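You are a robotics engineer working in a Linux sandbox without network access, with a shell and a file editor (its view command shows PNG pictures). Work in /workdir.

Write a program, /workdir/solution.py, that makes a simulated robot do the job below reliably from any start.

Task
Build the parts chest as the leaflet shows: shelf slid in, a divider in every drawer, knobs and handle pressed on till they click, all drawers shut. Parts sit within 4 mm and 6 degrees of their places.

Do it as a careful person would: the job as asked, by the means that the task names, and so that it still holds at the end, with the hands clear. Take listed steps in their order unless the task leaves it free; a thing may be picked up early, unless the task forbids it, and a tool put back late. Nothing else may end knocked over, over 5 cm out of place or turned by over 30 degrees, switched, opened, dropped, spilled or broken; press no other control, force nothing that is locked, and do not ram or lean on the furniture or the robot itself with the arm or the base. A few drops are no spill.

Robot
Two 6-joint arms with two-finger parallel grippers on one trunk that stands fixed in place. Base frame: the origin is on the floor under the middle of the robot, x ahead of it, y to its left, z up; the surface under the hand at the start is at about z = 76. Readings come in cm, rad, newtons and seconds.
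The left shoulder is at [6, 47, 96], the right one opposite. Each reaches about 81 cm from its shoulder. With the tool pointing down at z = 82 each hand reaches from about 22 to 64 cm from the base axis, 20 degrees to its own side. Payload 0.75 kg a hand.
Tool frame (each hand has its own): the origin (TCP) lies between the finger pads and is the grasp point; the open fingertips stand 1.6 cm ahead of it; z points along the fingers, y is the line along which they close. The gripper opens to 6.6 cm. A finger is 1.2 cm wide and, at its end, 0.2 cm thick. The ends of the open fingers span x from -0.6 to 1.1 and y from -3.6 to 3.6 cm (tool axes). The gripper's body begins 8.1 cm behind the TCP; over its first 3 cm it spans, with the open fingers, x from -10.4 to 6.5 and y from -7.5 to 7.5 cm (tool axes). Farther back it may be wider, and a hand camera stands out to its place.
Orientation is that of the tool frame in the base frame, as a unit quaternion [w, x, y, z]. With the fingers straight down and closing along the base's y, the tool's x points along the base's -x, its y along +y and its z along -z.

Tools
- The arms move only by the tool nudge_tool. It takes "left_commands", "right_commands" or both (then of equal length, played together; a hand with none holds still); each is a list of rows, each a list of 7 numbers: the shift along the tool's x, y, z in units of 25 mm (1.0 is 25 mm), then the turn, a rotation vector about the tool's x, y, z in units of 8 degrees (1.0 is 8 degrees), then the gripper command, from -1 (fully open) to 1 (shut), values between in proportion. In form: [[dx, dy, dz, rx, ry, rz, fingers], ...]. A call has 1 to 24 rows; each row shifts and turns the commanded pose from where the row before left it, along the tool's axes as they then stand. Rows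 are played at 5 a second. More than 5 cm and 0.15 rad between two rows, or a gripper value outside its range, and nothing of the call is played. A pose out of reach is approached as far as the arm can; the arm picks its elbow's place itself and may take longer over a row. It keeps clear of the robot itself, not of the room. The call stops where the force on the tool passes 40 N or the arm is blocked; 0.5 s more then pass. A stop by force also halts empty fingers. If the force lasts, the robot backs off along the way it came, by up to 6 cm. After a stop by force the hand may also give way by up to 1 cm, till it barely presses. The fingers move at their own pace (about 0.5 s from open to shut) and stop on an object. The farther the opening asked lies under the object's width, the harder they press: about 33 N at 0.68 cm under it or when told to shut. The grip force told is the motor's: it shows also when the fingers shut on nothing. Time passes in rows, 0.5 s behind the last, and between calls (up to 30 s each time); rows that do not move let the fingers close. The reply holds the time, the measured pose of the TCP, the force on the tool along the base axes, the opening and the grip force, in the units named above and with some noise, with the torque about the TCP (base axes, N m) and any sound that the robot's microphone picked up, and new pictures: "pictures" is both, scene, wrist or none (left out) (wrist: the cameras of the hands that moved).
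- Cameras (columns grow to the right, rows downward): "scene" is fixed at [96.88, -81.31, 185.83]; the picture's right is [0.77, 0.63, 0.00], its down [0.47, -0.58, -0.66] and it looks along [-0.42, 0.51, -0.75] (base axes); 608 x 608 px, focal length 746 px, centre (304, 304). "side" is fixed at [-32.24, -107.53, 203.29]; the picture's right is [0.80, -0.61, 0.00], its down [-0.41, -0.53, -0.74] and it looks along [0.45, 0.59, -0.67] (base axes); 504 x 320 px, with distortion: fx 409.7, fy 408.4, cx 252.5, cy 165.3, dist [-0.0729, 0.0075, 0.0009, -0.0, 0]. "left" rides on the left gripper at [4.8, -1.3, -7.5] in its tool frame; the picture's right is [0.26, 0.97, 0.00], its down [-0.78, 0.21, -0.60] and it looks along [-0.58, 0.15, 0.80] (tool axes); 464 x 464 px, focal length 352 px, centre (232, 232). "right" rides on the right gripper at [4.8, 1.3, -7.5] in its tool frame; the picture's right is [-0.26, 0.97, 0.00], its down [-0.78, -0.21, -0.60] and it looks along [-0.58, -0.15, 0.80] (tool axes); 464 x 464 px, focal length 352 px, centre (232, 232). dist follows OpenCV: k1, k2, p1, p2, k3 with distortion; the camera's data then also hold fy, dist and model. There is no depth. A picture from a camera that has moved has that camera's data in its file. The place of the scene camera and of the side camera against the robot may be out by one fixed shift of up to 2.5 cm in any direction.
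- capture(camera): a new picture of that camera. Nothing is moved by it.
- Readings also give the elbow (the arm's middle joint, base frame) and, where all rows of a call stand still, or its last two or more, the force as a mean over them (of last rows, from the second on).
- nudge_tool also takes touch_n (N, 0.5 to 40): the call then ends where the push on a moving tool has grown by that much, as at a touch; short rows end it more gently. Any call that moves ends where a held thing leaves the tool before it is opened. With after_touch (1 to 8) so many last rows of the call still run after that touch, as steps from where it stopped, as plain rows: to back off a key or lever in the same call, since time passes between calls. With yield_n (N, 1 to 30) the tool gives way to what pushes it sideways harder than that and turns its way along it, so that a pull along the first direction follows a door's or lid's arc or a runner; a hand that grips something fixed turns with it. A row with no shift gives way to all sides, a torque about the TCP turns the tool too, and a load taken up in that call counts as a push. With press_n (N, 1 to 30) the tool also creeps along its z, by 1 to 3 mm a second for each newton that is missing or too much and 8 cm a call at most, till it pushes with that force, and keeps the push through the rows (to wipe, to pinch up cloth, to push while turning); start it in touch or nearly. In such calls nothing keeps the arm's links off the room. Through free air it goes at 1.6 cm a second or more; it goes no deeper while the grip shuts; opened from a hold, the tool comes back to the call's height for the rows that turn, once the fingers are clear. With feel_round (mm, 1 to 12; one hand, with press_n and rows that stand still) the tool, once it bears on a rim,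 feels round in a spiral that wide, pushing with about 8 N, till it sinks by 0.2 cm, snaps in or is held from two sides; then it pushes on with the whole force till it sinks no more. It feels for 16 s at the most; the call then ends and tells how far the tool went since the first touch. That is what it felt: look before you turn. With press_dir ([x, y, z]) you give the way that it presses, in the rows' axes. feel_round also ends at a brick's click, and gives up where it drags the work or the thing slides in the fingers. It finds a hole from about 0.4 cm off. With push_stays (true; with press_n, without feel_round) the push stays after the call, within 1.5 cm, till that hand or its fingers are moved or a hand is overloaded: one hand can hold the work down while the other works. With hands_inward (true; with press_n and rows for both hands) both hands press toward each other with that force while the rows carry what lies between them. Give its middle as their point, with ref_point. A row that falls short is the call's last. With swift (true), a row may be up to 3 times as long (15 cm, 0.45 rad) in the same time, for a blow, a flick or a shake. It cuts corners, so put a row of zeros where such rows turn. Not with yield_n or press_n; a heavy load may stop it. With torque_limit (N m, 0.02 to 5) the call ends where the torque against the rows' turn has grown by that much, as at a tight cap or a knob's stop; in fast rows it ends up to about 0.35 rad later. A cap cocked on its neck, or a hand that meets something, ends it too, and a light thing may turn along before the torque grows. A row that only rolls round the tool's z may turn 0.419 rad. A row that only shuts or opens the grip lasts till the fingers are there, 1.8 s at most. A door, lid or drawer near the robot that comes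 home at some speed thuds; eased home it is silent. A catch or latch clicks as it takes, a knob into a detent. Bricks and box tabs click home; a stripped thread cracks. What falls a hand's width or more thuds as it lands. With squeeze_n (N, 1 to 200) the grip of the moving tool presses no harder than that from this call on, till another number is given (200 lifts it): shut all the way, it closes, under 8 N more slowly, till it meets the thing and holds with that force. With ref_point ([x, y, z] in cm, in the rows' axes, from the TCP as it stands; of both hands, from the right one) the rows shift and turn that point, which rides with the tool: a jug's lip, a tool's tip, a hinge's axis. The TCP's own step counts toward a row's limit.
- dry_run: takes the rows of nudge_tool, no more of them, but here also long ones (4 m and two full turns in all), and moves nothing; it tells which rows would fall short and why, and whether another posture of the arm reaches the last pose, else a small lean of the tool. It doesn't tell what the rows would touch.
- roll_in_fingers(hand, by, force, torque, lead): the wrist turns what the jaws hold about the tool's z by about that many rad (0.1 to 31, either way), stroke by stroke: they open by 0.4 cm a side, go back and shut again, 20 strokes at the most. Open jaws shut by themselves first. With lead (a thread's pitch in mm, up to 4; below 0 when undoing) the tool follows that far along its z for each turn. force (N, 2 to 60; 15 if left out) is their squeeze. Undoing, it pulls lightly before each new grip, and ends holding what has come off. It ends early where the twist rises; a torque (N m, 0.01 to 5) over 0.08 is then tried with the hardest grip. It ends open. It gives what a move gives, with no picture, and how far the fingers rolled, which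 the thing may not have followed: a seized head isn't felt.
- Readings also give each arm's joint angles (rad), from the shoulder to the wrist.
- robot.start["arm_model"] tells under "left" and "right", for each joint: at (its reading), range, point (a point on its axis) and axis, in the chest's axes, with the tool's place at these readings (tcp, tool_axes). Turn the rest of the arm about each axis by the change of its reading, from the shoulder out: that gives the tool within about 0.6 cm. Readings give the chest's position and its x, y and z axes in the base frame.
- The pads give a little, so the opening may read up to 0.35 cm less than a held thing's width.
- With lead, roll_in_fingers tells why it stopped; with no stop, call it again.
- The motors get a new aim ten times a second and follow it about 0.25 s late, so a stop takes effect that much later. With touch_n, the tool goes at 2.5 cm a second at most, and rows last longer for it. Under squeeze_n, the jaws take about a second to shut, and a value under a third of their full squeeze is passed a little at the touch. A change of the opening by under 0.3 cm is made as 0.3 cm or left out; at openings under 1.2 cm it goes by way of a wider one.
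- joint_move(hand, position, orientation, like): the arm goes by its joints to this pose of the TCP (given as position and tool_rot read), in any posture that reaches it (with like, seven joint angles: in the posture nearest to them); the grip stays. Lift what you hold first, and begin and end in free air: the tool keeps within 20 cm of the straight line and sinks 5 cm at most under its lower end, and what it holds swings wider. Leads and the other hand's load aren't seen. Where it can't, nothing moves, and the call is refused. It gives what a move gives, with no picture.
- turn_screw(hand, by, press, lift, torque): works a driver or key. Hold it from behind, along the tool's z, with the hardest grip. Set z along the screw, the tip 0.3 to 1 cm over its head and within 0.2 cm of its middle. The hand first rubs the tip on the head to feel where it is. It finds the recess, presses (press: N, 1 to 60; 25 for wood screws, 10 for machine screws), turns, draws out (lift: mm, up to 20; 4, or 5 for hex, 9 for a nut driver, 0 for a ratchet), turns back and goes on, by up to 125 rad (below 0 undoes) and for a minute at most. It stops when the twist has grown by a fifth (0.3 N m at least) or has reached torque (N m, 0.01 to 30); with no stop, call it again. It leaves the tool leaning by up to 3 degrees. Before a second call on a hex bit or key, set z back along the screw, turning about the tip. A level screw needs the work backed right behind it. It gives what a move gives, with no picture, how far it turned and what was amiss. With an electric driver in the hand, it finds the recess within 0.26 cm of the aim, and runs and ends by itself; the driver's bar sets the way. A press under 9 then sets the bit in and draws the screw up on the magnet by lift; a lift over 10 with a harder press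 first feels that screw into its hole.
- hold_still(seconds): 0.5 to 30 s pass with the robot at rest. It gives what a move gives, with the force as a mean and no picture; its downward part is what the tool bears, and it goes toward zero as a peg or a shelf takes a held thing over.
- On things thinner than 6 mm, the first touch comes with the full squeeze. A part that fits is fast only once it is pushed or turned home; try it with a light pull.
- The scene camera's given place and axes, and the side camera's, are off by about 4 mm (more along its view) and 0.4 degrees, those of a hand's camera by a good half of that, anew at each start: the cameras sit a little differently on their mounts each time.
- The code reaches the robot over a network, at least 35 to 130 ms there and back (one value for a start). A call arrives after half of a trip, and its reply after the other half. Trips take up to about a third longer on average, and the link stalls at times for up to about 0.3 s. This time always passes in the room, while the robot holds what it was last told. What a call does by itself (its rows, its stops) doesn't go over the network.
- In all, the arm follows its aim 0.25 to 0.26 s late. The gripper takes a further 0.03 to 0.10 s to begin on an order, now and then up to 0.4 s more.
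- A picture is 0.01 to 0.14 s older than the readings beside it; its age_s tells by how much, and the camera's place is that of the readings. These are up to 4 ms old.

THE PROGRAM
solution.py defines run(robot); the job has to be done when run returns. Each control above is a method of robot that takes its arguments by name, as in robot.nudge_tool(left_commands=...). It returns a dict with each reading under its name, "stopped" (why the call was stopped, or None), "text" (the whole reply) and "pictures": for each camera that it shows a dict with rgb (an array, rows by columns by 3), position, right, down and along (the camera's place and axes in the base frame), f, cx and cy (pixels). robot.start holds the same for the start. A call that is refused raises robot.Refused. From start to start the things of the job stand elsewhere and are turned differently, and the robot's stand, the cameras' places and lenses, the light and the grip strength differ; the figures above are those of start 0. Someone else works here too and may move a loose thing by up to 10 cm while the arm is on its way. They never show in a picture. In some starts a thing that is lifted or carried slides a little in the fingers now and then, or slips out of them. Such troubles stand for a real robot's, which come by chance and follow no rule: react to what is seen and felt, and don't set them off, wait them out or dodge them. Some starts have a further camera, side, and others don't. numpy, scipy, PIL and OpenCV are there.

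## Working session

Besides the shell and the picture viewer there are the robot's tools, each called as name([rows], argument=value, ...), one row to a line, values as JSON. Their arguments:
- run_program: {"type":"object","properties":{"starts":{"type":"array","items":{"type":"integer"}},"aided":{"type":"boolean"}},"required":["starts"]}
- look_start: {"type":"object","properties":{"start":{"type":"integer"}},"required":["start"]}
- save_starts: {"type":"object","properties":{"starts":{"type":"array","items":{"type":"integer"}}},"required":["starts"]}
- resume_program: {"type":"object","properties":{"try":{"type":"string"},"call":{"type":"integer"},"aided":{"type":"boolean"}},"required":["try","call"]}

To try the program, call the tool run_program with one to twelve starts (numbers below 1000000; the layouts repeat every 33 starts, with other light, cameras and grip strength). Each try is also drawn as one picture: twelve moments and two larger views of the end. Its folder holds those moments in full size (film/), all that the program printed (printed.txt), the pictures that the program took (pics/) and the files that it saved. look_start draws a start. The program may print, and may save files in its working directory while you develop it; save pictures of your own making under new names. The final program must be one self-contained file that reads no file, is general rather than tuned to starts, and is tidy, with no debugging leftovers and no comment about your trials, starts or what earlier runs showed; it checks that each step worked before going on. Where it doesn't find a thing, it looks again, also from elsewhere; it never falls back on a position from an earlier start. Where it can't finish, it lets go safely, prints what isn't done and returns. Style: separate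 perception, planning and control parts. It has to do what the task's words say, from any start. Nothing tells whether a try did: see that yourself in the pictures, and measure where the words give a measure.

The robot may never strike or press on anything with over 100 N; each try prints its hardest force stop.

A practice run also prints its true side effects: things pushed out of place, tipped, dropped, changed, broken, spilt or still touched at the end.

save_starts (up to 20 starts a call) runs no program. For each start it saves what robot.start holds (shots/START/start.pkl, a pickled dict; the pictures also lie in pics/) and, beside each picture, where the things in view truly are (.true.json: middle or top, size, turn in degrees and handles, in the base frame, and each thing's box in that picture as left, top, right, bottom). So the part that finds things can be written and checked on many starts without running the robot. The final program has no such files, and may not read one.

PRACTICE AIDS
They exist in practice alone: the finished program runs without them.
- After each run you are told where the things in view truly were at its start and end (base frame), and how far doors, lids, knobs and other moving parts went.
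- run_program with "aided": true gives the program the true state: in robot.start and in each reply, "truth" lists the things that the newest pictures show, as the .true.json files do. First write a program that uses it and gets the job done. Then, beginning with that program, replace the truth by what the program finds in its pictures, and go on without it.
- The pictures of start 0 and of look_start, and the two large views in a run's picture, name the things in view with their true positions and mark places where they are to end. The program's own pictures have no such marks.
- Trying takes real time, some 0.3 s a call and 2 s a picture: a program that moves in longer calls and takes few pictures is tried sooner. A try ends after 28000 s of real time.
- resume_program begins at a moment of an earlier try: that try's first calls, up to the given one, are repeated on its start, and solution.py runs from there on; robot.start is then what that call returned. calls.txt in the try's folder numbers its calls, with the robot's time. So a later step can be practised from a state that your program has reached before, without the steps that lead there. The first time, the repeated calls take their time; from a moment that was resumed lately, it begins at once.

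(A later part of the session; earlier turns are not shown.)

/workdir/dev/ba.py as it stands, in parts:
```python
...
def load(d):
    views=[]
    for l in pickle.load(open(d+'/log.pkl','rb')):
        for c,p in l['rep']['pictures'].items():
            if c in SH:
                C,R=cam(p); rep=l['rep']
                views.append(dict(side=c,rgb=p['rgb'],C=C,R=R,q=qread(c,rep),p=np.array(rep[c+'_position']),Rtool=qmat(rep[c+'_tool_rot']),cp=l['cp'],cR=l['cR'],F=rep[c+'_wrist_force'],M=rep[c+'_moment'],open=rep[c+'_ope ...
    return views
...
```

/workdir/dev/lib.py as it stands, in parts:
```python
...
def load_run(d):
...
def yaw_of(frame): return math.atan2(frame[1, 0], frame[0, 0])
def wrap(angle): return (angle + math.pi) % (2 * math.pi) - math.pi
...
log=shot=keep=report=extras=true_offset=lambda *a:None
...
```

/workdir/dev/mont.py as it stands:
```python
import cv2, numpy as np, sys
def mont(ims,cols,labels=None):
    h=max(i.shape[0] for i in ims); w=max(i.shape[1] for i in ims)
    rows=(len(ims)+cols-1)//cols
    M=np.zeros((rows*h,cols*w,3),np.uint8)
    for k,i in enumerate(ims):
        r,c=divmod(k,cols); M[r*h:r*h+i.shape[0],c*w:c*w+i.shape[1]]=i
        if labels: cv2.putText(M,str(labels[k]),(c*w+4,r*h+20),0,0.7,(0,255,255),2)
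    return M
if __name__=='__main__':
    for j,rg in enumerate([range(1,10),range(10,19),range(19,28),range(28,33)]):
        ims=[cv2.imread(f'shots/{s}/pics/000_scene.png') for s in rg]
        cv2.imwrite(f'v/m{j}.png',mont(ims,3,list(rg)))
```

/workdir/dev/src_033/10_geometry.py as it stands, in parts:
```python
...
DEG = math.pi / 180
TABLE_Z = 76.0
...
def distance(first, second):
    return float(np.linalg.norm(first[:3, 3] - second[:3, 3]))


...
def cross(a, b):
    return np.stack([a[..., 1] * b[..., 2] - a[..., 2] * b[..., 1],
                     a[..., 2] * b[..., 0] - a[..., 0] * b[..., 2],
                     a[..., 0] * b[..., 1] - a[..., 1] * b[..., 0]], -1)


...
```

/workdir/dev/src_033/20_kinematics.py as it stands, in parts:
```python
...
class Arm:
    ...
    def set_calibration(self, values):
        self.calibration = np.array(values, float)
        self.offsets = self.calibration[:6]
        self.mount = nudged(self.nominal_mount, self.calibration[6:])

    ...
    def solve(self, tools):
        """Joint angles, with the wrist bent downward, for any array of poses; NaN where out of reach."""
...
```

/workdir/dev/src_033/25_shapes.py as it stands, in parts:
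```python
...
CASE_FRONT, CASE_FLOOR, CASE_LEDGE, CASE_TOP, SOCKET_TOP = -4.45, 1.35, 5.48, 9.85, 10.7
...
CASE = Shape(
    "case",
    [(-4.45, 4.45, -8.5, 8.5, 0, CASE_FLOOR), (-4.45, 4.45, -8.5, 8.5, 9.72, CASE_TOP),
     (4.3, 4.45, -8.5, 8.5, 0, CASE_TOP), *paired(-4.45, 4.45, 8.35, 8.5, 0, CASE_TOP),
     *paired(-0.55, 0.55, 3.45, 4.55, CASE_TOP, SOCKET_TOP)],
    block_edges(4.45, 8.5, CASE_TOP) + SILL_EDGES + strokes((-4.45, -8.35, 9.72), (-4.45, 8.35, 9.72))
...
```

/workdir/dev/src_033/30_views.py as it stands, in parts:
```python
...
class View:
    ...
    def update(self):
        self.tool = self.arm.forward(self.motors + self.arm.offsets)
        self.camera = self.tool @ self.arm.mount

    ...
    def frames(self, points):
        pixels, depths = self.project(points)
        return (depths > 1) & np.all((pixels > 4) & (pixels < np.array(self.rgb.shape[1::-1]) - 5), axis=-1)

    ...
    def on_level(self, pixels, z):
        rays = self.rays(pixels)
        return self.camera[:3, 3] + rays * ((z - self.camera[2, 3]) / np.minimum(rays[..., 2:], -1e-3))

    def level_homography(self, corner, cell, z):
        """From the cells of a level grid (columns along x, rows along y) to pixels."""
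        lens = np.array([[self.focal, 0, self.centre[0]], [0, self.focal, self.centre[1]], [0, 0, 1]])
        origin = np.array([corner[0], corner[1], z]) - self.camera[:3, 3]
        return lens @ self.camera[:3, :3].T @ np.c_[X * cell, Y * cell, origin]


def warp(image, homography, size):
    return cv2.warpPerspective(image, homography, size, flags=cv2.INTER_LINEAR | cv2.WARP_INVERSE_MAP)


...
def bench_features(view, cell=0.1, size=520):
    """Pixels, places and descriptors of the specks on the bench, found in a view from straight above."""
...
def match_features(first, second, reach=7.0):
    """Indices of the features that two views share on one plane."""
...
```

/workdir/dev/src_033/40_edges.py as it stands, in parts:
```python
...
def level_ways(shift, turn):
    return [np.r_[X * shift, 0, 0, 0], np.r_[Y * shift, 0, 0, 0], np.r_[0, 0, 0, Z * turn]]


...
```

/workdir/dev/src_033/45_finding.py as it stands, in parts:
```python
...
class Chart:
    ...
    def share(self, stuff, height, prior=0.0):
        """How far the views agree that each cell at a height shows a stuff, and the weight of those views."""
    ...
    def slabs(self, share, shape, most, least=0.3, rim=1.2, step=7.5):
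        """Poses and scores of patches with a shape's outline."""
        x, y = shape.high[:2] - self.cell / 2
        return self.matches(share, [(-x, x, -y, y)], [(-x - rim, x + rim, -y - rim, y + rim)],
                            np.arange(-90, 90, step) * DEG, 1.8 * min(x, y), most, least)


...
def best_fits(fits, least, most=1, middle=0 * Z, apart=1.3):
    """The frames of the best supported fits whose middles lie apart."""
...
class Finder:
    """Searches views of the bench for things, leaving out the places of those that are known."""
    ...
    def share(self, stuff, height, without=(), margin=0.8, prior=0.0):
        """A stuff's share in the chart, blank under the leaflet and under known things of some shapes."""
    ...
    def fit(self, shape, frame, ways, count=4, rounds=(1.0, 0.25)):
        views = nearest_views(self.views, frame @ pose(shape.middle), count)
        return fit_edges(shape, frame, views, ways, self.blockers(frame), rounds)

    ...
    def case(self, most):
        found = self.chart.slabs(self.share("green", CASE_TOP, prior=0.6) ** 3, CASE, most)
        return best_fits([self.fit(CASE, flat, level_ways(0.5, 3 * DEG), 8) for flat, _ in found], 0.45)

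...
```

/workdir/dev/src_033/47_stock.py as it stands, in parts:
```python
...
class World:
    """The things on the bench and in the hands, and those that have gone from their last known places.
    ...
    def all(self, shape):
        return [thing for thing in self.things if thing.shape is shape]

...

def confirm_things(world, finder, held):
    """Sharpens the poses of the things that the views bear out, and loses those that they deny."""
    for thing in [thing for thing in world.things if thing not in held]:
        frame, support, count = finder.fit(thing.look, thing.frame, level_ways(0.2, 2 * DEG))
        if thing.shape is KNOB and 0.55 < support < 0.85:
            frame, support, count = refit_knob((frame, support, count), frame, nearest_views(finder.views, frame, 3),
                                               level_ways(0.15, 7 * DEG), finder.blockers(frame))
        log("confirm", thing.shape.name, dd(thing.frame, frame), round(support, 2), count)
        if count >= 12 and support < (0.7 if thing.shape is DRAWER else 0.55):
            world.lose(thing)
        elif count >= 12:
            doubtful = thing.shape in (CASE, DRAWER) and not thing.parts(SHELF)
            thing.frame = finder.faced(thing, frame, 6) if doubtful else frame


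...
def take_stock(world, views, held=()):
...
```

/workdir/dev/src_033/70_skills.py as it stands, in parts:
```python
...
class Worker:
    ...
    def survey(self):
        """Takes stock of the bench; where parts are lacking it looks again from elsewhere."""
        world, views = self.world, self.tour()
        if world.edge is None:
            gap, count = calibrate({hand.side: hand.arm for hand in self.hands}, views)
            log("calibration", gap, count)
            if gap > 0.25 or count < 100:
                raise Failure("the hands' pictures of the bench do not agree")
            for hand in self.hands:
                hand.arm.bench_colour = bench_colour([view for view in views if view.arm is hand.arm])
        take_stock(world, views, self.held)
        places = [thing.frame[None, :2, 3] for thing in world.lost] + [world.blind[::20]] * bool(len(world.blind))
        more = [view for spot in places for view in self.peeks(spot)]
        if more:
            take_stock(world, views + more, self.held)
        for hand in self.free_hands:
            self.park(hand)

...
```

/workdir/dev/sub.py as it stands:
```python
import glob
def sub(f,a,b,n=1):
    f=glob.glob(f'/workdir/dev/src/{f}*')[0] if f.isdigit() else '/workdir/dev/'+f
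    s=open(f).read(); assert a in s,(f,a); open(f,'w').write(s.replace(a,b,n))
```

```bash
cd /workdir/dev; cat > t_link.py <<'E'
from lib import *
def links_of(views):
    F=[bench_features(v) for v in views]; L=[]
    for i,j in itertools.combinations(range(len(views)),2):
        p=match_features(F[i],F[j])
        if p is not None: L.append((i,j,F[i][0][p[:,0]],F[j][0][p[:,1]]))
    return L
if __name__=='__main__':
  for r in sys.argv[1:]:
    D,arms,V=load_run(r)
    c0=min(v.call for v in V['tour']); W=[v for v in V['tour'] if v.call==c0]
    cal={k:a.calibration.copy() for k,a in arms.items()}
    for a in arms.values(): a.set_calibration(np.zeros(12))
    for v in W: v.update()
    L=links_of(W)
    for k,a in arms.items(): a.set_calibration(cal[k])
    for v in W: v.update()
    out=[]
    for i,j,a,b in L:
        if W[i].arm is not W[j].arm:
            out.append((len(a),round(float(np.median(np.linalg.norm(W[i].on_level(a,76)-W[j].on_level(b,76),axis=1))),2)))
    print(r[-12:],len(L),'cross',len(out),sum(o[0] for o in out),sorted(out)[::-1][:6],(cal['left'][:6]/DEG).round(1),(cal['right'][:6]/DEG).round(1))
E
python3 t_link.py /workdir/runs/033_*
```

```text
033_start302 53 cross 0 0 [] [ 0.  -0.   0.1  0.7  1.5 -0.3] [ 0.   0.4 -0.5  2.6  1.6  0.4]
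033_start310 77 cross 8 103 [(16, 0.23), (15, 0.1), (14, 0.14), (14, 0.14), (13, 0.1), (11, 0.13)] [ 1.6 -0.3  0.2 -5.1 -0.1 -2.9] [-1.  -0.1  0.2  1.5  1.3  1.1]
033_start311 100 cross 13 426 [(91, 0.12), (63, 0.15), (58, 0.06), (35, 0.17), (33, 0.13), (30, 0.14)] [ 0.3  0.1 -0.   0.9  1.5  0.3] [-0.2 -0.  -0.2  1.8 -0.3  1.9]
033_start315 91 cross 7 107 [(27, 0.17), (18, 0.06), (15, 0.11), (15, 0.1), (12, 0.13), (10, 0.09)] [-0.1  0.   0.1  0.3 -0.4  3.7] [-0.6  0.1 -0.3  1.5  0.8  2.6]
033_start318 98 cross 18 604 [(71, 0.06), (71, 0.05), (58, 0.05), (51, 0.04), (45, 0.05), (37, 0.05)] [ 0.6 -0.   0.1 -0.5  2.8  0.2] [ 1.2  0.1 -0.1 -2.3  1.6 -3.4]
033_start321 71 cross 6 110 [(36, 0.36), (20, 0.07), (16, 0.13), (15, 0.11), (13, 0.11), (10, 6.81)] [-0.5  0.1  0.   2.   0.5 -1.1] [ 2.   0.4 -0.4 -4.8 -0.8 -2.5]
033_start322 77 cross 4 64 [(21, 0.23), (21, 0.19), (12, 0.12), (10, 0.18)] [ 1.5  0.1 -0.4 -2.9  1.8  0.8] [ 1.8  0.2  0.  -2.9 -2.1 -2.4]
033_start323 87 cross 10 215 [(32, 0.05), (28, 0.62), (24, 0.04), (23, 0.11), (23, 0.1), (20, 0.06)] [ 0.5 -0.2  0.2 -2.2 -1.2  0.2] [ 1.4  0.   0.3 -4.8 -0.9 -2.1]
033_start325 57 cross 0 0 [] [-0.  -0.1  0.2  4.5  0.3  1.3] [ 0.   0.2 -0.2 -2.3  1.8  0.8]
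033_start326 81 cross 9 142 [(30, 0.09), (21, 0.07), (18, 0.06), (16, 0.07), (15, 0.06), (12, 0.07)] [-0.4  0.1 -0.3  1.1 -1.  -0.4] [ 0.7  0.2 -0.2 -1.9 -1.2  1.9]
033_start327 68 cross 8 135 [(21, 0.03), (20, 0.02), (19, 0.06), (19, 0.04), (18, 0.07), (16, 0.03)] [-1.2  0.  -0.1  1.1 -1.8 -1. ] [-1.3  0.2 -0.4  1.1  2.8  2.5]
033_start329 75 cross 9 132 [(25, 0.11), (18, 0.08), (17, 0.04), (15, 0.05), (13, 0.14), (12, 0.07)] [ 1.1 -0.4  0.6 -1.6 -0.1 -4.2] [ 0.3  0.2 -0.5  0.3 -0.7 -1. ]
```

```bash
cd /workdir/dev; cat > t_link2.py <<'E'
from lib import *
def bench_features2(view, cell=0.1, size=520):
    middle = view.on_level(view.centre, TABLE_Z)[:2]
    corner = middle - cell * size / 2
    corner[0] = max(corner[0], 35.0)
    homography = view.level_homography(corner, cell, TABLE_Z)
    grey = cv2.cvtColor(view.rgb, cv2.COLOR_RGB2GRAY)
    top = warp(grey, homography, (size, size))
    mask = cv2.erode((top > 0.4 * np.percentile(grey, 80)).astype(np.uint8), np.ones((9, 9), np.uint8))
    keys, descriptors = cv2.SIFT_create(900, contrastThreshold=0.008).detectAndCompute(top, mask)
    if descriptors is None:
        return np.zeros((0, 2)), np.zeros((0, 2)), np.zeros((0, 128), np.float32),np.zeros((0,2))
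    cells = np.array([key.pt for key in keys]) - 0.25
    places = corner + cells * cell
    near = np.linalg.norm(places - view.camera[:2, 3], axis=1) < 1.7 * (view.camera[2, 3] - TABLE_Z)
    traits=np.array([(key.angle,key.size) for key in keys])
    return cv2.perspectiveTransform(cells[None], homography)[0][near], places[near], descriptors[near], traits[near]
def match2(first,second,reach=7.0,ratio=.8):
    (_,pa,a,ta),(_,pb,b,tb)=first,second
    if min(len(a),len(b))<12: return None
    i,j=np.nonzero(scipy.spatial.distance.cdist(pa,pb)<reach)
    ok=(np.cos((ta[i,0]-tb[j,0])*DEG)>math.cos(30*DEG))&(np.abs(np.log(ta[i,1]/tb[j,1]))<0.4)
    i,j=i[ok],j[ok]
    d=np.linalg.norm(a[i]-b[j],axis=1)
    k=d<ratio
    pairs=np.c_[i[k],j[k]]
    if len(pairs)<10: return None
    _, agree = cv2.findHomography(pa[pairs[:, 0]], pb[pairs[:, 1]], cv2.RANSAC, 0.2)
    return pairs[agree.ravel() > 0] if agree is not None and agree.sum() >= 10 else None
import scipy.spatial
if __name__=='__main__':
  for r in sys.argv[1:]:
    D,arms,V=load_run(r)
    c0=min(v.call for v in V['tour']); W=[v for v in V['tour'] if v.call==c0]
    F=[bench_features2(v) for v in W]
    print(r[-12:],[len(f[0]) for f in F], [W[0].arm.side,W[1].arm.side])
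    for ratio in (200,250,300):
      out=[];t=time.time()
      for i,j in itertools.combinations(range(len(W)),2):
        if W[i].arm is W[j].arm: continue
        p=match2(F[i],F[j],4.0,ratio)
        if p is not None:
            d=F[i][1][p[:,0]]-F[j][1][p[:,1]]
            out.append((len(p),i,j,(np.median(d,0)*W[i].arm.sign).round(1).tolist()))
      print(ratio,round(time.time()-t,1),len(out),sum(o[0] for o in out),sorted(out)[::-1][:6])
E
python3 t_link2.py /workdir/runs/033_start3{02,25,22,21}
```

```text
033_start302 [319, 208, 514, 123, 587, 428, 514, 49, 581, 444, 774, 237, 150, 306, 258, 439, 441, 329, 122, 253, 349, 518, 196, 731] ['left', 'right']
200 0.1 0 0 []
250 0.1 0 0 []
300 0.2 1 10 [(10, 1, 14, [0.4, -1.0])]
033_start325 [371, 423, 460, 419, 556, 533, 601, 242, 588, 570, 693, 398, 314, 515, 296, 614, 382, 601, 183, 543, 370, 657, 204, 739] ['left', 'right']
200 0.3 5 68 [(23, 1, 12, [0.7, 1.7]), (15, 0, 1, [0.8, 1.5]), (10, 3, 14, [0.8, 1.9]), (10, 3, 12, [0.8, 1.9]), (10, 1, 16, [1.7, 1.0])]
250 0.4 11 156 [(33, 1, 12, [0.9, 1.8]), (16, 0, 1, [0.8, 1.5]), (14, 9, 12, [2.2, 0.5]), (14, 1, 14, [0.9, 1.9]), (12, 3, 14, [0.8, 1.9]), (12, 3, 12, [0.7, 1.9])]
300 0.5 12 182 [(33, 1, 12, [0.7, 1.8]), (16, 9, 12, [2.1, 0.5]), (16, 1, 14, [0.9, 1.9]), (16, 0, 1, [0.8, 1.8]), (15, 3, 14, [0.3, 1.6]), (15, 3, 12, [0.9, 1.8])]
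033_start322 [556, 351, 722, 424, 721, 461, 728, 203, 770, 387, 828, 284, 574, 440, 567, 561, 560, 551, 499, 539, 689, 656, 565, 654] ['left', 'right']
200 0.3 4 77 [(38, 1, 12, [0.0, -0.3]), (15, 12, 13, [0.1, -0.1]), (14, 13, 14, [0.0, 0.1]), (10, 3, 16, [0.5, -0.2])]
250 0.3 10 156 [(41, 1, 12, [0.0, -0.3]), (21, 13, 14, [0.0, 0.0]), (17, 12, 13, [0.1, -0.1]), (15, 0, 3, [-0.7, 2.5]), (11, 3, 16, [0.5, -0.3]), (11, 1, 14, [0.1, -0.2])]
300 0.5 11 177 [(42, 1, 12, [0.1, -0.2]), (24, 13, 14, [0.0, 0.0]), (22, 12, 13, [0.1, -0.1]), (13, 3, 12, [0.2, -0.3]), (13, 1, 14, [0.1, -0.2]), (12, 1, 20, [0.1, -0.1])]
033_start321 [478, 407, 652, 539, 660, 533, 662, 381, 619, 511, 773, 506, 446, 533, 426, 592, 547, 579, 298, 543, 477, 609, 338, 627] ['left', 'right']
200 0.3 10 128 [(23, 1, 12, [-0.4, -0.5]), (17, 0, 3, [0.1, -0.1]), (14, 3, 16, [0.1, 0.0]), (12, 9, 12, [0.0, 0.2]), (12, 3, 22, [0.1, 0.0]), (10, 5, 14, [1.8, -1.9])]
250 0.5 11 180 [(31, 1, 12, [-0.2, -0.4]), (23, 0, 3, [0.0, -0.0]), (18, 3, 16, [0.1, -0.0]), (17, 9, 12, [-0.1, -0.8]), (17, 3, 22, [0.1, 0.0]), (16, 3, 20, [-0.0, -0.0])]
300 0.7 16 275 [(42, 1, 12, [-0.2, -0.3]), (25, 3, 16, [0.1, 0.0]), (25, 0, 3, [0.0, -0.0]), (21, 3, 22, [0.1, 0.0]), (18, 9, 12, [-0.1, -0.9]), (18, 1, 20, [-0.6, -2.2])]
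```

```bash
cd /workdir/dev; cat > t_lv.py <<'E'
from lib import *
ims=[];lab=[]
for r in sys.argv[1:]:
    D,arms,V=load_run('/workdir/runs/'+r)
    c0=min(v.call for v in V['tour']); W=[v for v in V['tour'] if v.call==c0]
    for i in (12,14,16,1,3,5):
        v=W[i]; H=v.level_homography((30,-22),0.14,76); im=warp(v.rgb,H,(300,314))[...,::-1]
        ims.append(np.ascontiguousarray(im.transpose(1,0,2)[::-1,::-1])); lab.append(f'{r[-3:]} {i} {v.arm.side}')
cv2.imwrite('/workdir/v/a.png',mont(ims,6,lab))
E
python3 t_lv.py 033_start302 033_start325
```

```text
(no output)
```

View /workdir/v/a.png

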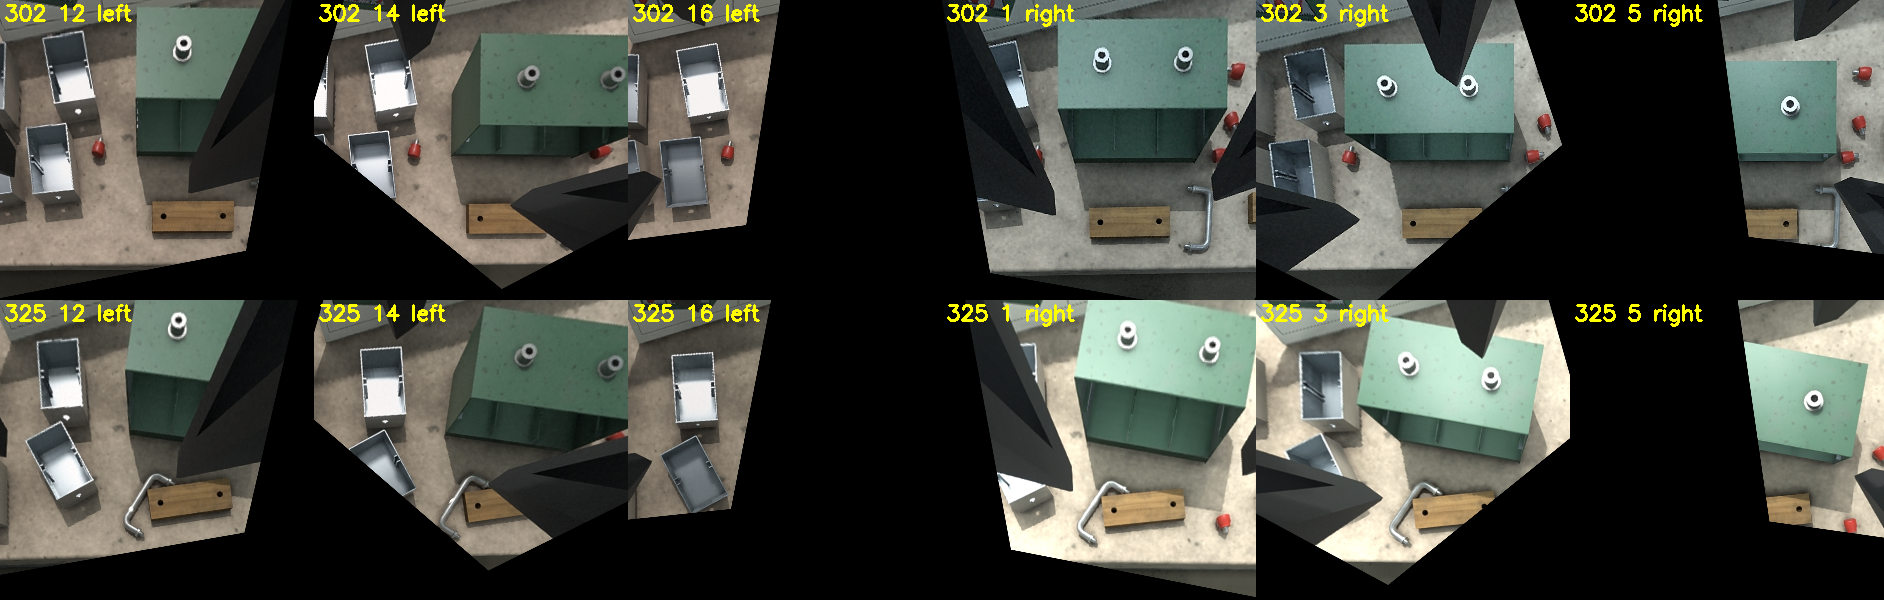

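```bash
cd /workdir/dev; ls /workdir/runs/*/shots.bin | wc -l; ls /workdir/runs/*/shots.bin | cut -d/ -f4 | cut -c1-3 | uniq -c; cat devtail.py | head -90; sed -n 1,200p src/40*
```

```text
113
      2 020
      4 021
      6 022
      7 023
      8 024
      8 025
     10 027
     12 028
     12 029
     10 030
     10 031
     12 032
     12 033
import pickle, time
np.set_printoptions(precision=2, suppress=True, linewidth=200)
CALLS = []; RIG = []
class Spy:
    """logs all calls (without pixels, which the run folder keeps)"""
    def __init__(s, robot): s.r = robot; s.start = robot.start; s.Refused = robot.Refused; s.last = robot.start
    def __getattr__(s, name):
        f = getattr(s.r, name)
        def call(**kw):
            rep = f(**kw); s.last = rep
            CALLS.append((name, kw, {k: v for k, v in rep.items() if k != 'pictures'}))
            return rep
        return call
LOGF = open('log.txt', 'w', buffering=1)
T0 = time.time()
def log(*a):
    if a[0] in ('=====', 'FAILURE'): a += (f'cpu{time.process_time():.0f} w{time.time() - T0:.0f}',)
    if a[0] == 'TAKE' and RIG: print(f'[{len(CALLS)}]', 'sag', *[(h.sag * 1000).round().astype(int) for h in RIG[0].hands.values()], file=LOGF)
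    print(f'[{len(CALLS)}]', *a, file=LOGF)
_pp = plan_path
def plan_path(arm, relief, other, start, goal, openings, thing=None, hold=None):
    opening = max(openings); load = thing and apply(hold, thing.underside)
    try: return _pp(arm, relief, other, start, goal, openings, thing, hold)
    except NoWay:
        def info(T):
            c = [m for m in (1.4, .6, 0, -.5) if relief.clears_hand(T[None], opening, max(m, 0), m)[0] and (load is None or relief.clears(T[None], load, max(m, 0), floor=min(m, .8))[0])]
            return f'p{T[:3,3].round(0)} z{T[:3,2].round(1)} q{arm.solve(T).round(1)} clear{c[:1]} gap{gap_between(body_balls(arm,T,opening),other):.0f}'
        log('NOPATH', arm.side, load is not None, info(start)); log('NOPATH', info(goal))
        raise
SAVED = {}; BIN = open('shots.bin', 'wb')
def keep(tag, views):
    for v in (views if isinstance(views, list) else [views]):
        if not hasattr(v, 'at'):
            b = cv2.imencode('.png', v.rgb)[1].tobytes(); v.at = (BIN.tell(), len(b)); BIN.write(b); BIN.flush()
        SAVED.setdefault(tag, []).append(dict(at=v.at, side=v.arm.side if v.arm else None, motors=v.motors, opening=v.opening, camera=v.camera, f=v.focal, call=len(CALLS)))
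FITS = []
def shot(tag, view, placed=()):
    keep(tag, view); FITS.append((tag, len(SAVED[tag]) - 1, [(s.name, f.copy()) for s, f in placed]))
def desc(F): return np.r_[F[:3, 3], yaw_of(F) / DEG, np.degrees(np.arccos(np.clip(F[2, 2], -1, 1)))]
def dd(A, B):
    d = difference(np.eye(4), inverse(A) @ B); return np.r_[d[:3], d[3:] / DEG].round(2)
def dump(rig):
    pickle.dump(dict(calls=CALLS, saved=SAVED, cal={s: h.arm.calibration for s, h in rig.hands.items()}, white={s: h.arm.bench_colour for s, h in rig.hands.items()}, fits=FITS), open('dump.pkl', 'wb'))
def truth(rig, name):
    return [t for t in rig.robot.last.get('truth', []) if name in t['name']]
def where():
    import traceback,sys
    return '>'.join(f.name for f in traceback.extract_tb(sys.exc_info()[2])[1:])
def run(robot):
    rig = Rig(Spy(robot)); RIG.append(rig)
    try: experiment(rig)
    except Exception:
        import traceback; log(traceback.format_exc()); print(traceback.format_exc().splitlines()[-1][-150:])
    finally: dump(rig)
def usecal(rig, name):
    for s, c in pickle.load(open('/workdir/dev/' + name, 'rb')).items(): rig.hands[s].arm.set_calibration(c)
def st(h, tag=''):
    log(tag, h.side, 'p', h.tool[:3, 3], 'aim', h.arm.forward(h.aim + h.arm.offsets + h.sag)[:3, 3], 'F', h.force, 'open', h.opening, h.squeeze, h.rig.robot.last['stopped'], *[f'{k}={v}' for k, v in h.rig.robot.last.items() if 'allow' not in k and not k.startswith('left j') and k.split('_')[0] not in ('left', 'right', 'clock', 'text', 'pictures', 'stopped', 'chest position', 'chest axes', 'truth')])
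NAMES = {'case': 'case', 'shelf': 'ribbed shelf', 'drawer': 'steel drawer', 'divider': 'drawer divider', 'knob': 'red knob', 'handle': 'handle'}
def last_truth():
    for n, kw, r in CALLS[::-1]:
        if r.get('truth'): return r['truth']
    return []
def true_of(shape, frame):
    c = apply(frame, shape.middle); T = last_truth(); T = T['things'] if isinstance(T, dict) else T
    T = [t for t in T if NAMES[shape.name] in t['name'] and 'strip' not in t['name']]
    return min(T, key=lambda t: np.linalg.norm(t['centre'] - c)) if T else None
def true_offset(w, shape, target, seat, frame=None):
    """true centre of the part from its seated centre, in the target's axes"""
    a, b = true_of(shape, target.frame @ seat if frame is None else frame), true_of(target.shape, target.frame)
    if not a or not b: return None
    R = target.frame[:3, :3]
    if R[2, 2] > 0.999:
        yaw = (b['yaw'] + 90) * DEG; yaw += math.pi * (abs(wrap(yaw - yaw_of(target.frame))) > 1.6)
        if abs(wrap(yaw - yaw_of(target.frame))) < 0.1: R = rot_z(yaw)
    return (R.T @ (np.array(a['centre']) - b['centre']) + target.shape.middle - apply(seat, shape.middle)).round(2)
def report(d, views):
    est = apply(inverse(d.anchor) @ d.part.frame, d.part.shape.middle) - apply(d.seat, d.part.shape.middle)
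    tr = true_offset(None, d.part.shape, d.target, d.seat, d.part.frame)
    log('SIGHT', d.part.shape.name, 'lead', d.offset(), 'rot', dd(d.anchor @ d.seat, d.part.frame)[3:], 'ERR', None if tr is None else (est - tr).round(2))
    for v in views:
        own = v.arm is d.hand.arm; T = d.anchor if own else d.target.frame
        shot('o' if own else 'w', v, d.target.placed(T) + d.part.placed(T @ inverse(d.anchor) @ d.part.frame))
def extras(r):
    return [l[:200] for l in r['text'].splitlines() if not l.startswith(('left_', 'right_', 'chest', 'clock', 'stops so', 'left joints', 'right joints', 'truth'))]
def yaw_of(frame): return math.atan2(frame[1, 0], frame[0, 0])
def wrap(angle): return (angle + math.pi) % (2 * math.pi) - math.pi
# ---------------------------------------------------------------------------
# Perception: fitting a shape's edges to pictures
# ---------------------------------------------------------------------------

PROFILE = np.arange(-40, 41)
RANDOM = np.random.default_rng(0)
BEARINGS = [*np.eye(3), *-np.eye(3), *map(unit, itertools.product((-1, 1), repeat=3))]


class Solids:
    """The boxes of several placed shapes, for rays and distances."""

    def __init__(self, placed):
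        placed = list(placed)
        self.centres = np.reshape([point for shape, frame in placed for point in apply(frame, shape.centres)], (-1, 3))
        self.halves = np.reshape([half - shape.inset for shape, _ in placed for half in shape.halves], (-1, 3))
        self.axes = np.reshape([frame[:3, :3] for shape, frame in placed for _ in shape.halves], (-1, 3, 3))

    def local(self, points, chosen=slice(None)):
        return (points[None] - self.centres[chosen, None]) @ self.axes[chosen]

    def hide(self, eye, points, slack=0.04):
        """Which points lie behind a box as seen from the eye."""
        start = self.local(eye[None])
        ways = self.local(points) - start + 1e-9
        halves = np.maximum(self.halves - slack, 0.02)[:, None]
        first, second = (-halves - start) / ways, (halves - start) / ways
        enter, leave = np.minimum(first, second).max(2), np.maximum(first, second).min(2)
        return np.any((enter < leave) & (enter < 0.995) & (leave > 0), axis=0)


def lump_outlines(lumps, view):
    """Places and spans of the outlines of round bodies; the nearer ones hide the farther."""
    points, spans, hulls = [], [], []
    for lump in sorted(lumps, key=lambda cloud: np.linalg.norm(cloud.mean(0) - view.camera[:3, 3])):
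        pixels = view.project(lump)[0].astype(np.float32)
        order = cv2.convexHull(pixels, returnPoints=False).ravel()
        for first, second in zip(order, np.roll(order, 1)):
            middle = tuple(map(float, (pixels[first] + pixels[second]) / 2))
            if all(cv2.pointPolygonTest(hull, middle, True) < -1 for hull in hulls):
                points.append((lump[first] + lump[second]) / 2)
                spans.append(lump[second] - lump[first])
        hulls.append(pixels[order])
    return np.array(points), np.array(spans)


def seen_pieces(shape, frame, view, solids):
    """Places and spans of the pieces of a shape's edges that a picture can show."""
    eye = view.camera[:3, 3]
    points, spans = apply(frame, shape.points), shape.spans @ frame[:3, :3].T
    across = cross(spans, points - eye)
    points = points + across * (shape.radii / (np.linalg.norm(across, axis=1) + 1e-9))[:, None]
    if shape.lumps:
        outline = lump_outlines([apply(frame, lump) for lump in shape.lumps], view)
        points, spans = np.vstack([points, outline[0]]), np.vstack([spans, outline[1]])
    seen = view.shows(points) | view.shows_in_hand(points)
    seen[seen] = ~solids.hide(eye, points[seen])
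    return points[seen], spans[seen]


def edge_profiles(shape, frame, views, others, ways):
    """For each piece of edge: how edge-like the picture is across it, and how the ways of moving shift it.

    Shifts are in steps of the profile, which are a pixel or less apart for small ways.
    """
    solids = Solids(list(others) + [(shape, frame)] * shape.opaque)
    strengths, slopes, steps = [np.zeros((0, len(PROFILE)))], [np.zeros((0, len(ways)))], [np.zeros(0)]
    for view in views:
        points, spans = seen_pieces(shape, frame, view, solids)
        pixels = view.project(points)[0]
        along = view.project(points + spans / 2)[0] - view.project(points - spans / 2)[0]
        lengths = np.linalg.norm(along, axis=1)
        long = lengths > 1.5
        if not long.any():
            continue
        points, pixels, along = points[long], pixels[long], along[long]
        normals = along[:, ::-1] * (1, -1) / lengths[long, None]
        moves = ways[:, None, :3] + cross(ways[:, None, 3:], (points - frame[:3, 3])[None])
        slope = 100 * np.sum((view.project(points + moves / 100)[0] - pixels) * normals, axis=2).T
        step = np.maximum(0.4, np.linalg.norm(slope, axis=1) * 2.5 / PROFILE[-1])
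        samples = (pixels[:, None, None] + (normals * step[:, None])[:, None, None] * PROFILE[:, None]
                   + along[:, None, None] * np.linspace(-0.4, 0.4, 5)[:, None, None]).astype(np.float32)
        samples = samples.reshape(-1, len(PROFILE), 2)
        tones = cv2.remap(view.tones, samples, None, cv2.INTER_LINEAR, borderMode=cv2.BORDER_REPLICATE)
        change = np.gradient(tones.reshape(len(points), 5, -1, 3).mean(1), axis=1)
        contrast = np.linalg.norm(change * shape.emphasis, axis=2) / np.minimum(step, 1.0)[:, None]
        clear = cv2.remap(view.clear, samples, None, cv2.INTER_NEAREST).reshape(len(points), 5, -1).min(1)
        clear[~view.shows(points)] = 1
        strengths.append(np.where(clear > 0, contrast / (contrast + 0.06), 0.3))
        slopes.append(slope / step[:, None])
        steps.append(step)
    return np.vstack(strengths).astype(np.float32), np.vstack(slopes), np.concatenate(steps)


def sample_profiles(strengths, shifts):
    """Each profile's strength at a number of shifts."""
    rows = np.broadcast_to(np.arange(len(strengths), dtype=np.float32)[:, None], shifts.shape)
    return cv2.remap(strengths, (shifts + PROFILE[-1]).astype(np.float32), np.ascontiguousarray(rows),
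                     cv2.INTER_LINEAR, borderMode=cv2.BORDER_REPLICATE)


def best_move(strengths, slopes, count):
    """The mix of the ways of moving that lays the pieces on the strongest edges, by an annealed search."""
    size = slopes.shape[1]
    curvature = slopes.T @ slopes / len(slopes)
    guesses = np.vstack([np.zeros(size), RANDOM.normal(size=(3 * count, size))])
    for blur in (4.0, 2.8, 2.0, 1.4, 1.0, 0.7, 0.4, 0.2, 0.1):
        smooth = cv2.GaussianBlur(strengths, (0, 1), max(blur / 2, 0.5))
        scores = sample_profiles(smooth, slopes @ guesses.T).sum(0) - 0.15 * np.sum(guesses ** 2, axis=1)
        best = guesses[np.argsort(-scores)[:count // 16]]
        stride = np.linalg.cholesky(np.linalg.inv(curvature * size / blur ** 2 + np.eye(size) * 16 / blur))
        guesses = np.vstack([best, np.repeat(best, 15, axis=0) + RANDOM.normal(size=(15 * len(best), size)) @ stride.T])
    return best.mean(0)


def fit_edges(shape, frame, views, ways, others=(), rounds=(1.0, 0.25), count=320):
    """Lays a shape onto its edges in the pictures.

    ways are the twists, one standard deviation long, by which it may be off. Returns the pose,
    the share of the visible pieces that found an edge, and the number of those pieces.
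    """
    ways = np.array(ways, float)
    for scale in rounds:
        strengths, slopes, _ = edge_profiles(shape, frame, views, others, ways * scale)
        if len(slopes) < 6:
            return frame, 0.0, 0
        frame = nudged(frame, best_move(strengths, slopes, count) @ ways * scale)
    return (frame, *edge_support(shape, frame, views, others))


def found_edges(strengths):
    """For each profile, how clearly it has an edge in its middle, from 0 to 1."""
    here = strengths[:, PROFILE[-1] - 2:PROFILE[-1] + 3].max(1)
    return np.clip((here - np.median(strengths, axis=1)) / 0.25, 0, 1)


def edge_support(shape, frame, views, others=()):
    strengths = edge_profiles(shape, frame, views, others, np.zeros((1, 6)))[0]
    return (float(found_edges(strengths).mean()), len(strengths)) if len(strengths) else (0.0, 0)


def fit_widely(shape, frame, views, ways, others=()):
    """Like fit_edges, but a poor fit is tried again from farther off."""
    fit = fit_edges(shape, frame, views, ways, others)
    if fit[1] >= 0.86 or fit[2] < 12:
        return fit
    _, spreads, axes = np.linalg.svd(np.array(ways)[:, :3])
    wider = [fit_edges(shape, shifted(frame, 3.5 * spreads * bearing @ axes), views, ways, others)
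             for bearing in BEARINGS]
    wider.append(fit_edges(shape, frame, views, ways, others, (2.2, 0.6, 0.2), 640))
    return max((wide for wide in wider if wide[1] > fit[1] + 0.08 and wide[2] > 0.6 * fit[2]),
               key=lambda wide: wide[1], default=fit)


def fit_together(sightings):
    """The one mix of ways that best explains several sightings (shape, frame, view, others, ways).

    Each sighting tells how the same ways show in it. Also returns the support and the count of each.
    """
    measured, qualities = [], []
    for shape, frame, view, others, ways in sightings:
        fitted, support, count = fit_widely(shape, frame, [view], np.linalg.qr(ways, mode="r"), others)
        log("  sighting", shape.name, view.arm.side, dd(frame, fitted), round(support, 2), count)
        shot("s", view, [(shape, fitted)])
        qualities.append((support, count))
        if support > 0.5:
            strengths, slopes, steps = edge_profiles(shape, fitted, [view], others, np.eye(6) / 1000)
            rows = slopes * (1000 / 1.5 * steps * found_edges(strengths))[:, None]
            measured.append((rows @ ways.T, rows @ difference(frame, fitted)))
    mix, trust = np.zeros(len(sightings[0][4])), np.ones(len(measured))
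    for _ in range(6):
        mix = np.linalg.solve(np.eye(len(mix)) + sum(t * rows.T @ rows for t, (rows, _) in zip(trust, measured)),
                              0 * mix + sum(t * rows.T @ seen for t, (rows, seen) in zip(trust, measured)))
        trust = [1 / (1 + np.sum((rows @ mix - seen) ** 2) / 10) for rows, seen in measured]
    log("  trust", np.round(trust, 2), round(mix @ mix, 1))
    return mix, qualities


def ways_about(ways, start, end):
    """Twists about one frame's origin, told about another's."""
    ways = np.array(ways, float)
    return np.c_[ways[:, :3] + cross(ways[:, 3:], end[:3, 3] - start[:3, 3]), ways[:, 3:]]


def free_ways(shift, turn):
    return np.diag([shift] * 3 + [turn] * 3)


def level_ways(shift, turn):
    return [np.r_[X * shift, 0, 0, 0], np.r_[Y * shift, 0, 0, 0], np.r_[0, 0, 0, Z * turn]]


def tilting_ways(lift, tilt):
    return [np.r_[Z * lift, 0, 0, 0], np.r_[0, 0, 0, X * tilt], np.r_[0, 0, 0, Y * tilt]]


def held_ways(shape, tool, frame, slide, swivel):
    """A thing between the pads may slide along them and swivel on them. The handle's rod also rolls between them."""
    x, y, z = tool[:3, :3].T
    turns = [x * DEG, y * swivel, z * DEG]
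```

```bash
cd /workdir/dev; cat > t_al.py <<'E'
from lib import *
from t_link import links_of
import json
def true_case(r):
    s=int(r.rstrip('/').split('start')[-1])
    T=json.load(open(glob.glob(f'/workdir/shots/{s%33}/pics/*scene.true.json')[0]))
    T=T['things'] if isinstance(T,dict) else T
    t=[t for t in T if 'case' in t['name']]
    return np.array(t[0]['centre']) if t else np.full(3,np.nan)
for r in sys.argv[1:]:
    try: D,arms,V=load_run(r)
    except Exception as e: continue
    if 'tour' not in V: continue
    c0=min(v.call for v in V['tour']); W=[v for v in V['tour'] if v.call==c0]
    if len(W)!=24: continue
    out=[];t=time.time()
    for a in arms.values():
        w=World(); f=Finder([v for v in W if v.arm is a],w)
        found=f.chart.slabs(f.share("green", CASE_TOP, prior=0.6) ** 3, CASE, 1)
        out+=[f.fit(CASE, flat, level_ways(0.5, 3 * DEG), 8) for flat,_ in found]
    if len(out)<2: print(r[-12:],'only',len(out)); continue
    (L,sl,cl),(R,sr,cr)=out
    p=L[:3,3]; A=np.c_[np.cross(Z,p-arms['left'].shoulder)[:2],-np.cross(Z,p-arms['right'].shoulder)[:2]]
    q=np.linalg.solve(A,(R-L)[:2,3]); m=p[:2]+A[:,0]*q[0]; tr=true_case(r)[:2]
    print(r.split('/')[-1],f'{sl:.2f} {cl} {sr:.2f} {cr}','d',(R-L)[:2,3].round(1),'yaw',round(np.degrees(wrap(2*(yaw_of(R)-yaw_of(L)))/2),1),'q',(q/DEG).round(1),'err',((L+R)[:2,3]/2-tr).round(1),(m-tr).round(1),'y',round(p[1]),flush=True)
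E
(python3 t_al.py /workdir/runs/033_* /workdir/runs/029_* > /tmp/a1.txt &  python3 t_al.py /workdir/runs/032_* /workdir/runs/028_* > /tmp/a2.txt; wait); cat /tmp/a1.txt /tmp/a2.txt | sed -E 's/  */ /g;s/\[ /[/g;s/_start/ /'
```

```text
033 302 0.97 340 0.92 686 d [-0.8 0.7] yaw 0.9 q [-0.1 -1. ] err [-0.7 0.6] [-0.4 0.1] y -6
033 310 0.89 255 0.85 793 d [-0.2 -0.1] yaw -0.3 q [-0.1 -0.1] err [-0.2 -0.2] [-0.2 -0.3] y -23
033 311 0.96 304 0.94 708 d [-0.2 -0. ] yaw -0.7 q [-0.1 -0.1] err [0.1 0.5] [0.1 0.4] y -7
033 315 0.88 631 0.86 358 d [0.1 0.1] yaw -0.3 q [0.1 -0. ] err [0.1 -0. ] [0.2 0. ] y 6
033 318 0.95 414 0.98 270 d [0. -0.] yaw -0.1 q [-0. 0.] err [-0.8 0.3] [-0.8 0.3] y 8
033 321 0.88 198 0.86 603 d [0.2 -0.1] yaw 0.4 q [0.1 0.2] err [0. 0.2] [0. 0.3] y -14
033 322 0.79 464 0.89 570 d [-0. 0.2] yaw 0.5 q [0.1 -0.2] err [-0. 0.4] [0.1 0.3] y -3
033 323 0.96 280 0.95 703 d [-0. -0.1] yaw -0.4 q [-0. 0.] err [0.1 -0.6] [0.1 -0.6] y -15
033 325 0.96 302 0.96 669 d [-1.3 -2. ] yaw -2.2 q [-1.8 0.5] err [0.6 0.3] [-0.4 -0.3] y -5
033 326 0.96 522 0.92 355 d [0. 0.] yaw 0.4 q [0. 0.] err [0.4 -0. ] [0.4 0. ] y 0
033 327 0.97 648 0.98 340 d [0. -0.1] yaw -0.3 q [-0. 0.] err [-0. -0.7] [-0.1 -0.7] y 3
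033 329 0.88 459 0.81 559 d [-0.1 -0.1] yaw -0.5 q [-0.1 -0. ] err [0.2 0.4] [0.2 0.4] y 1
029 198 0.97 759 0.46 340 d [-2.8 -4.4] yaw -0.7 q [-4.7 0.5] err [-1.2 -2.8] [-3.1 -4.6] y 7
029 199 0.96 274 0.97 748 d [-0.1 0.1] yaw -0.3 q [0. -0.1] err [0.2 -0.4] [0.2 -0.4] y -13
029 200 0.96 435 0.96 640 d [-0. 0.1] yaw -0.1 q [0. -0.1] err [0.2 -0. ] [0.2 -0.1] y -3
029 201 0.83 484 0.83 373 d [0. 0.1] yaw -0.3 q [0. -0.] err [0.6 -0.6] [0.6 -0.6] y 5
029 202 0.96 662 0.93 364 d [0. -0.1] yaw -0.4 q [-0.1 0. ] err [-0.2 1. ] [-0.3 1. ] y 9
029 203 0.97 336 0.91 675 d [-0. 0.3] yaw 0.0 q [0.1 -0.2] err [-0.5 0.1] [-0.4 0.1] y -6
029 204 0.84 366 0.86 716 d [0. -0.] yaw -0.5 q [0. 0.1] err [0.3 -0.1] [0.3 -0. ] y -5
029 205 0.97 230 0.97 451 d [-0.1 0.1] yaw 0.3 q [0. -0.1] err [-0.3 -0.1] [-0.2 -0.2] y -8
029 206 0.91 473 0.85 558 d [0. 0.3] yaw 0.3 q [0.1 -0.2] err [-0.2 -0.3] [-0.1 -0.3] y -2
029 214 0.97 649 0.96 454 d [0. 0.] yaw -0.3 q [0.1 -0. ] err [0.4 -0.6] [0.5 -0.6] y 2
029 225 0.96 305 0.94 675 d [-0. 0.2] yaw 0.0 q [0.1 -0.1] err [0.2 0.3] [0.3 0.3] y -7
029 229 0.98 486 0.93 303 d [0.1 -0. ] yaw -0.2 q [0. 0.1] err [-1.1 -0.2] [-1.1 -0.2] y 9
032 273 0.59 202 0.97 770 d [1.1 -7.6] yaw -7.7 q [-2.6 6.5] err [-0.3 4.1] [-3.6 5.7] y -13
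032 274 0.93 397 0.83 599 d [-0.2 -0.1] yaw -0.8 q [-0.1 -0. ] err [-0.1 0.5] [-0.1 0.4] y -2
032 275 0.96 353 0.96 679 d [-0.1 0.1] yaw -0.1 q [0. -0.1] err [0.2 0.1] [0.3 0.1] y -9
032 276 0.95 394 0.94 587 d [0. -0.] yaw -0.0 q [0. 0.1] err [-0.1 -0.4] [-0.1 -0.4] y -6
032 277 0.87 269 0.85 798 d [-0.2 -0. ] yaw -0.5 q [-0.1 -0.1] err [-0.1 -0.2] [-0.2 -0.3] y -23
032 278 0.98 304 0.93 709 d [-0.3 0.1] yaw -0.7 q [-0.2 -0.2] err [0.2 0.4] [0.2 0.2] y -7
032 279 0.96 339 0.99 573 d [-0. 0.2] yaw 0.3 q [0.1 -0.1] err [-0.7 0.4] [-0.6 0.3] y -2
032 281 0.90 373 0.84 682 d [-0.3 -0.6] yaw -0.7 q [-0.5 0.2] err [0.6 0. ] [0.3 -0.1] y -6
032 283 0.97 696 0.97 319 d [0. 0.1] yaw -0.4 q [0.1 -0.1] err [0.1 -0.7] [0.1 -0.7] y 4
032 284 0.43 164 0.88 694 d [0.1 -8.4] yaw -16.9 q [-3.5 7. ] err [-0.6 3.7] [-4.4 5.1] y -15
032 286 0.84 361 0.97 541 d [-0.2 0. ] yaw -0.4 q [-0.1 -0.1] err [-0.2 0.2] [-0.3 0.1] y -7
032 287 0.85 360 0.86 663 d [0.2 0.2] yaw 0.3 q [0.2 0. ] err [0.1 -0.1] [0.2 0.1] y -5
028 157 0.83 472 0.91 572 d [0.1 0.1] yaw 0.1 q [0.1 0. ] err [0.1 0.3] [0.2 0.3] y -3
028 158 0.97 269 0.95 720 d [-0.1 -0.1] yaw -0.4 q [-0.1 -0. ] err [0.2 -0.5] [0.1 -0.6] y -15
028 159 0.94 384 0.94 755 d [-0. 0.1] yaw 0.1 q [0.1 -0.1] err [0.2 0.3] [0.2 0.3] y -7
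028 160 0.96 300 0.96 676 d [0.2 -0.3] yaw -0.3 q [-0. 0.3] err [-0.3 -0.3] [-0.4 -0.2] y -7
028 161 0.95 527 0.95 359 d [-0. -0.] yaw 0.5 q [-0. 0.] err [0.3 -0. ] [0.3 -0. ] y 1
028 163 0.96 491 0.95 249 d [0.1 0.1] yaw -0.4 q [0.1 0. ] err [-1. -0.2] [-1. -0.2] y 9
028 164 0.89 460 0.79 570 d [-0. -0.2] yaw -0.6 q [-0.1 0.1] err [0.2 0.4] [0.1 0.3] y 1
028 166 0.93 260 0.96 755 d [-0. 0.1] yaw -0.4 q [0. -0.1] err [0.2 -0.4] [0.2 -0.5] y -13
028 170 0.97 339 0.91 686 d [-0.1 0.1] yaw -0.0 q [0. -0.1] err [-0.4 0.2] [-0.4 0.1] y -6
028 181 0.97 642 0.95 494 d [0. 0.] yaw -0.3 q [0. -0.] err [0.5 -0.6] [0.5 -0.6] y 2
028 183 0.89 651 0.86 371 d [0. 0.1] yaw -0.4 q [0.1 -0. ] err [0.2 -0. ] [0.2 0. ] y 6
028 186 0.98 402 0.99 270 d [0.1 0. ] yaw -0.0 q [0.1 0. ] err [-0.8 0.4] [-0.8 0.4] y 8
```

```bash
cd /workdir/dev; cat > ed.py <<'E'
from sub import sub
sub('47', '''def confirm_things(world, finder, held):''', '''def align_arms(arms, views):
    """Swivels both arms' calibrations about their shoulders so that they see the case in the same place.

    Few specks of the bench show to both hands, so those alone tie the arms to each other only loosely.
    """
    finders = [Finder([view for view in views if view.arm is arm], World()) for arm in arms]
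    starts = [frame for finder in finders for frame in finder.case(1)]
    seen = [best_fits([finder.fit(CASE, start, level_ways(0.6, 2 * DEG), 8) for start in starts], 0.75)
            for finder in finders]
    if not all(seen):
        return
    first, second = (frames[0][:3, 3] for frames in seen)
    ways = np.c_[cross(Z, first - arms[0].shoulder), -cross(Z, second - arms[1].shoulder)]
    swivels = np.linalg.solve(ways[:2], (second - first)[:2])
    log("swivels", swivels / DEG)
    if np.abs(swivels).max() < 4 * DEG:
        for arm, swivel in zip(arms, swivels):
            arm.set_calibration(arm.calibration + swivel * np.eye(12)[0])
        for view in views:
            view.update()


def confirm_things(world, finder, held):''')
sub('70', '''if view.arm is hand.arm])
        take_stock''', '''if view.arm is hand.arm])
            align_arms([hand.arm for hand in self.hands], views)
        take_stock''')
E
python3 ed.py; cat > t_al2.py <<'E'
from lib import *
import lib
def lg(*a):
    if a[0] in ('swivels','handles'): print('  ',*a)
align_arms.__globals__['log']=lg
for r in sys.argv[1:]:
    D,arms,V=load_run('/workdir/runs/'+r)
    cs=sorted({v.call for v in V['tour']})
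    W=[v for v in V['tour'] if v.call==cs[0]]
    print(r); t=time.time(); align_arms([arms['right'],arms['left']],W); print('  t',round(time.time()-t,1))
    if '325' in r:
        for v in V['tour']: v.update()
        for c in (cs[0],cs[-4],cs[-1]):
            w=World(); take_stock(w,[v for v in V['tour'] if v.call==c])
E
python3 t_al2.py 033_start325 033_start302 029_start198 032_start273 032_start284 032_start281 033_start310; sed -n 1,200p sim.py | grep -n "calib\|survey\|take_stock"
```

```text
033_start325
   swivels [ 0.54 -1.79]
  t 0.9
   handles [(array([41.15, -1.05, 76.62, 56.28, 93.5 ]), 0.84, 358), (array([ 60.64, -36.82,  76.7 ,   4.53,   0.  ]), 0.62, 257)]
   handles [(array([40.42, -2.47, 76.62, 71.97, 93.5 ]), 0.87, 350)]
   handles [(array([40.44, -2.45, 76.62, 71.49, 93.5 ]), 0.88, 355)]
033_start302
   swivels [-0.99 -0.09]
  t 0.9
029_start198
   swivels [0.08 0.02]
  t 0.9
032_start273
   swivels [0.19 0.07]
  t 0.9
032_start284
   swivels [0.01 0.  ]
  t 0.9
032_start281
   swivels [ 0.23 -0.47]
  t 0.9
033_start310
   swivels [-0.05 -0.12]
  t 0.9
20:    def survey(s):
57:    for k,h in rig.hands.items(): h.arm.set_calibration(arms[k].calibration)
```

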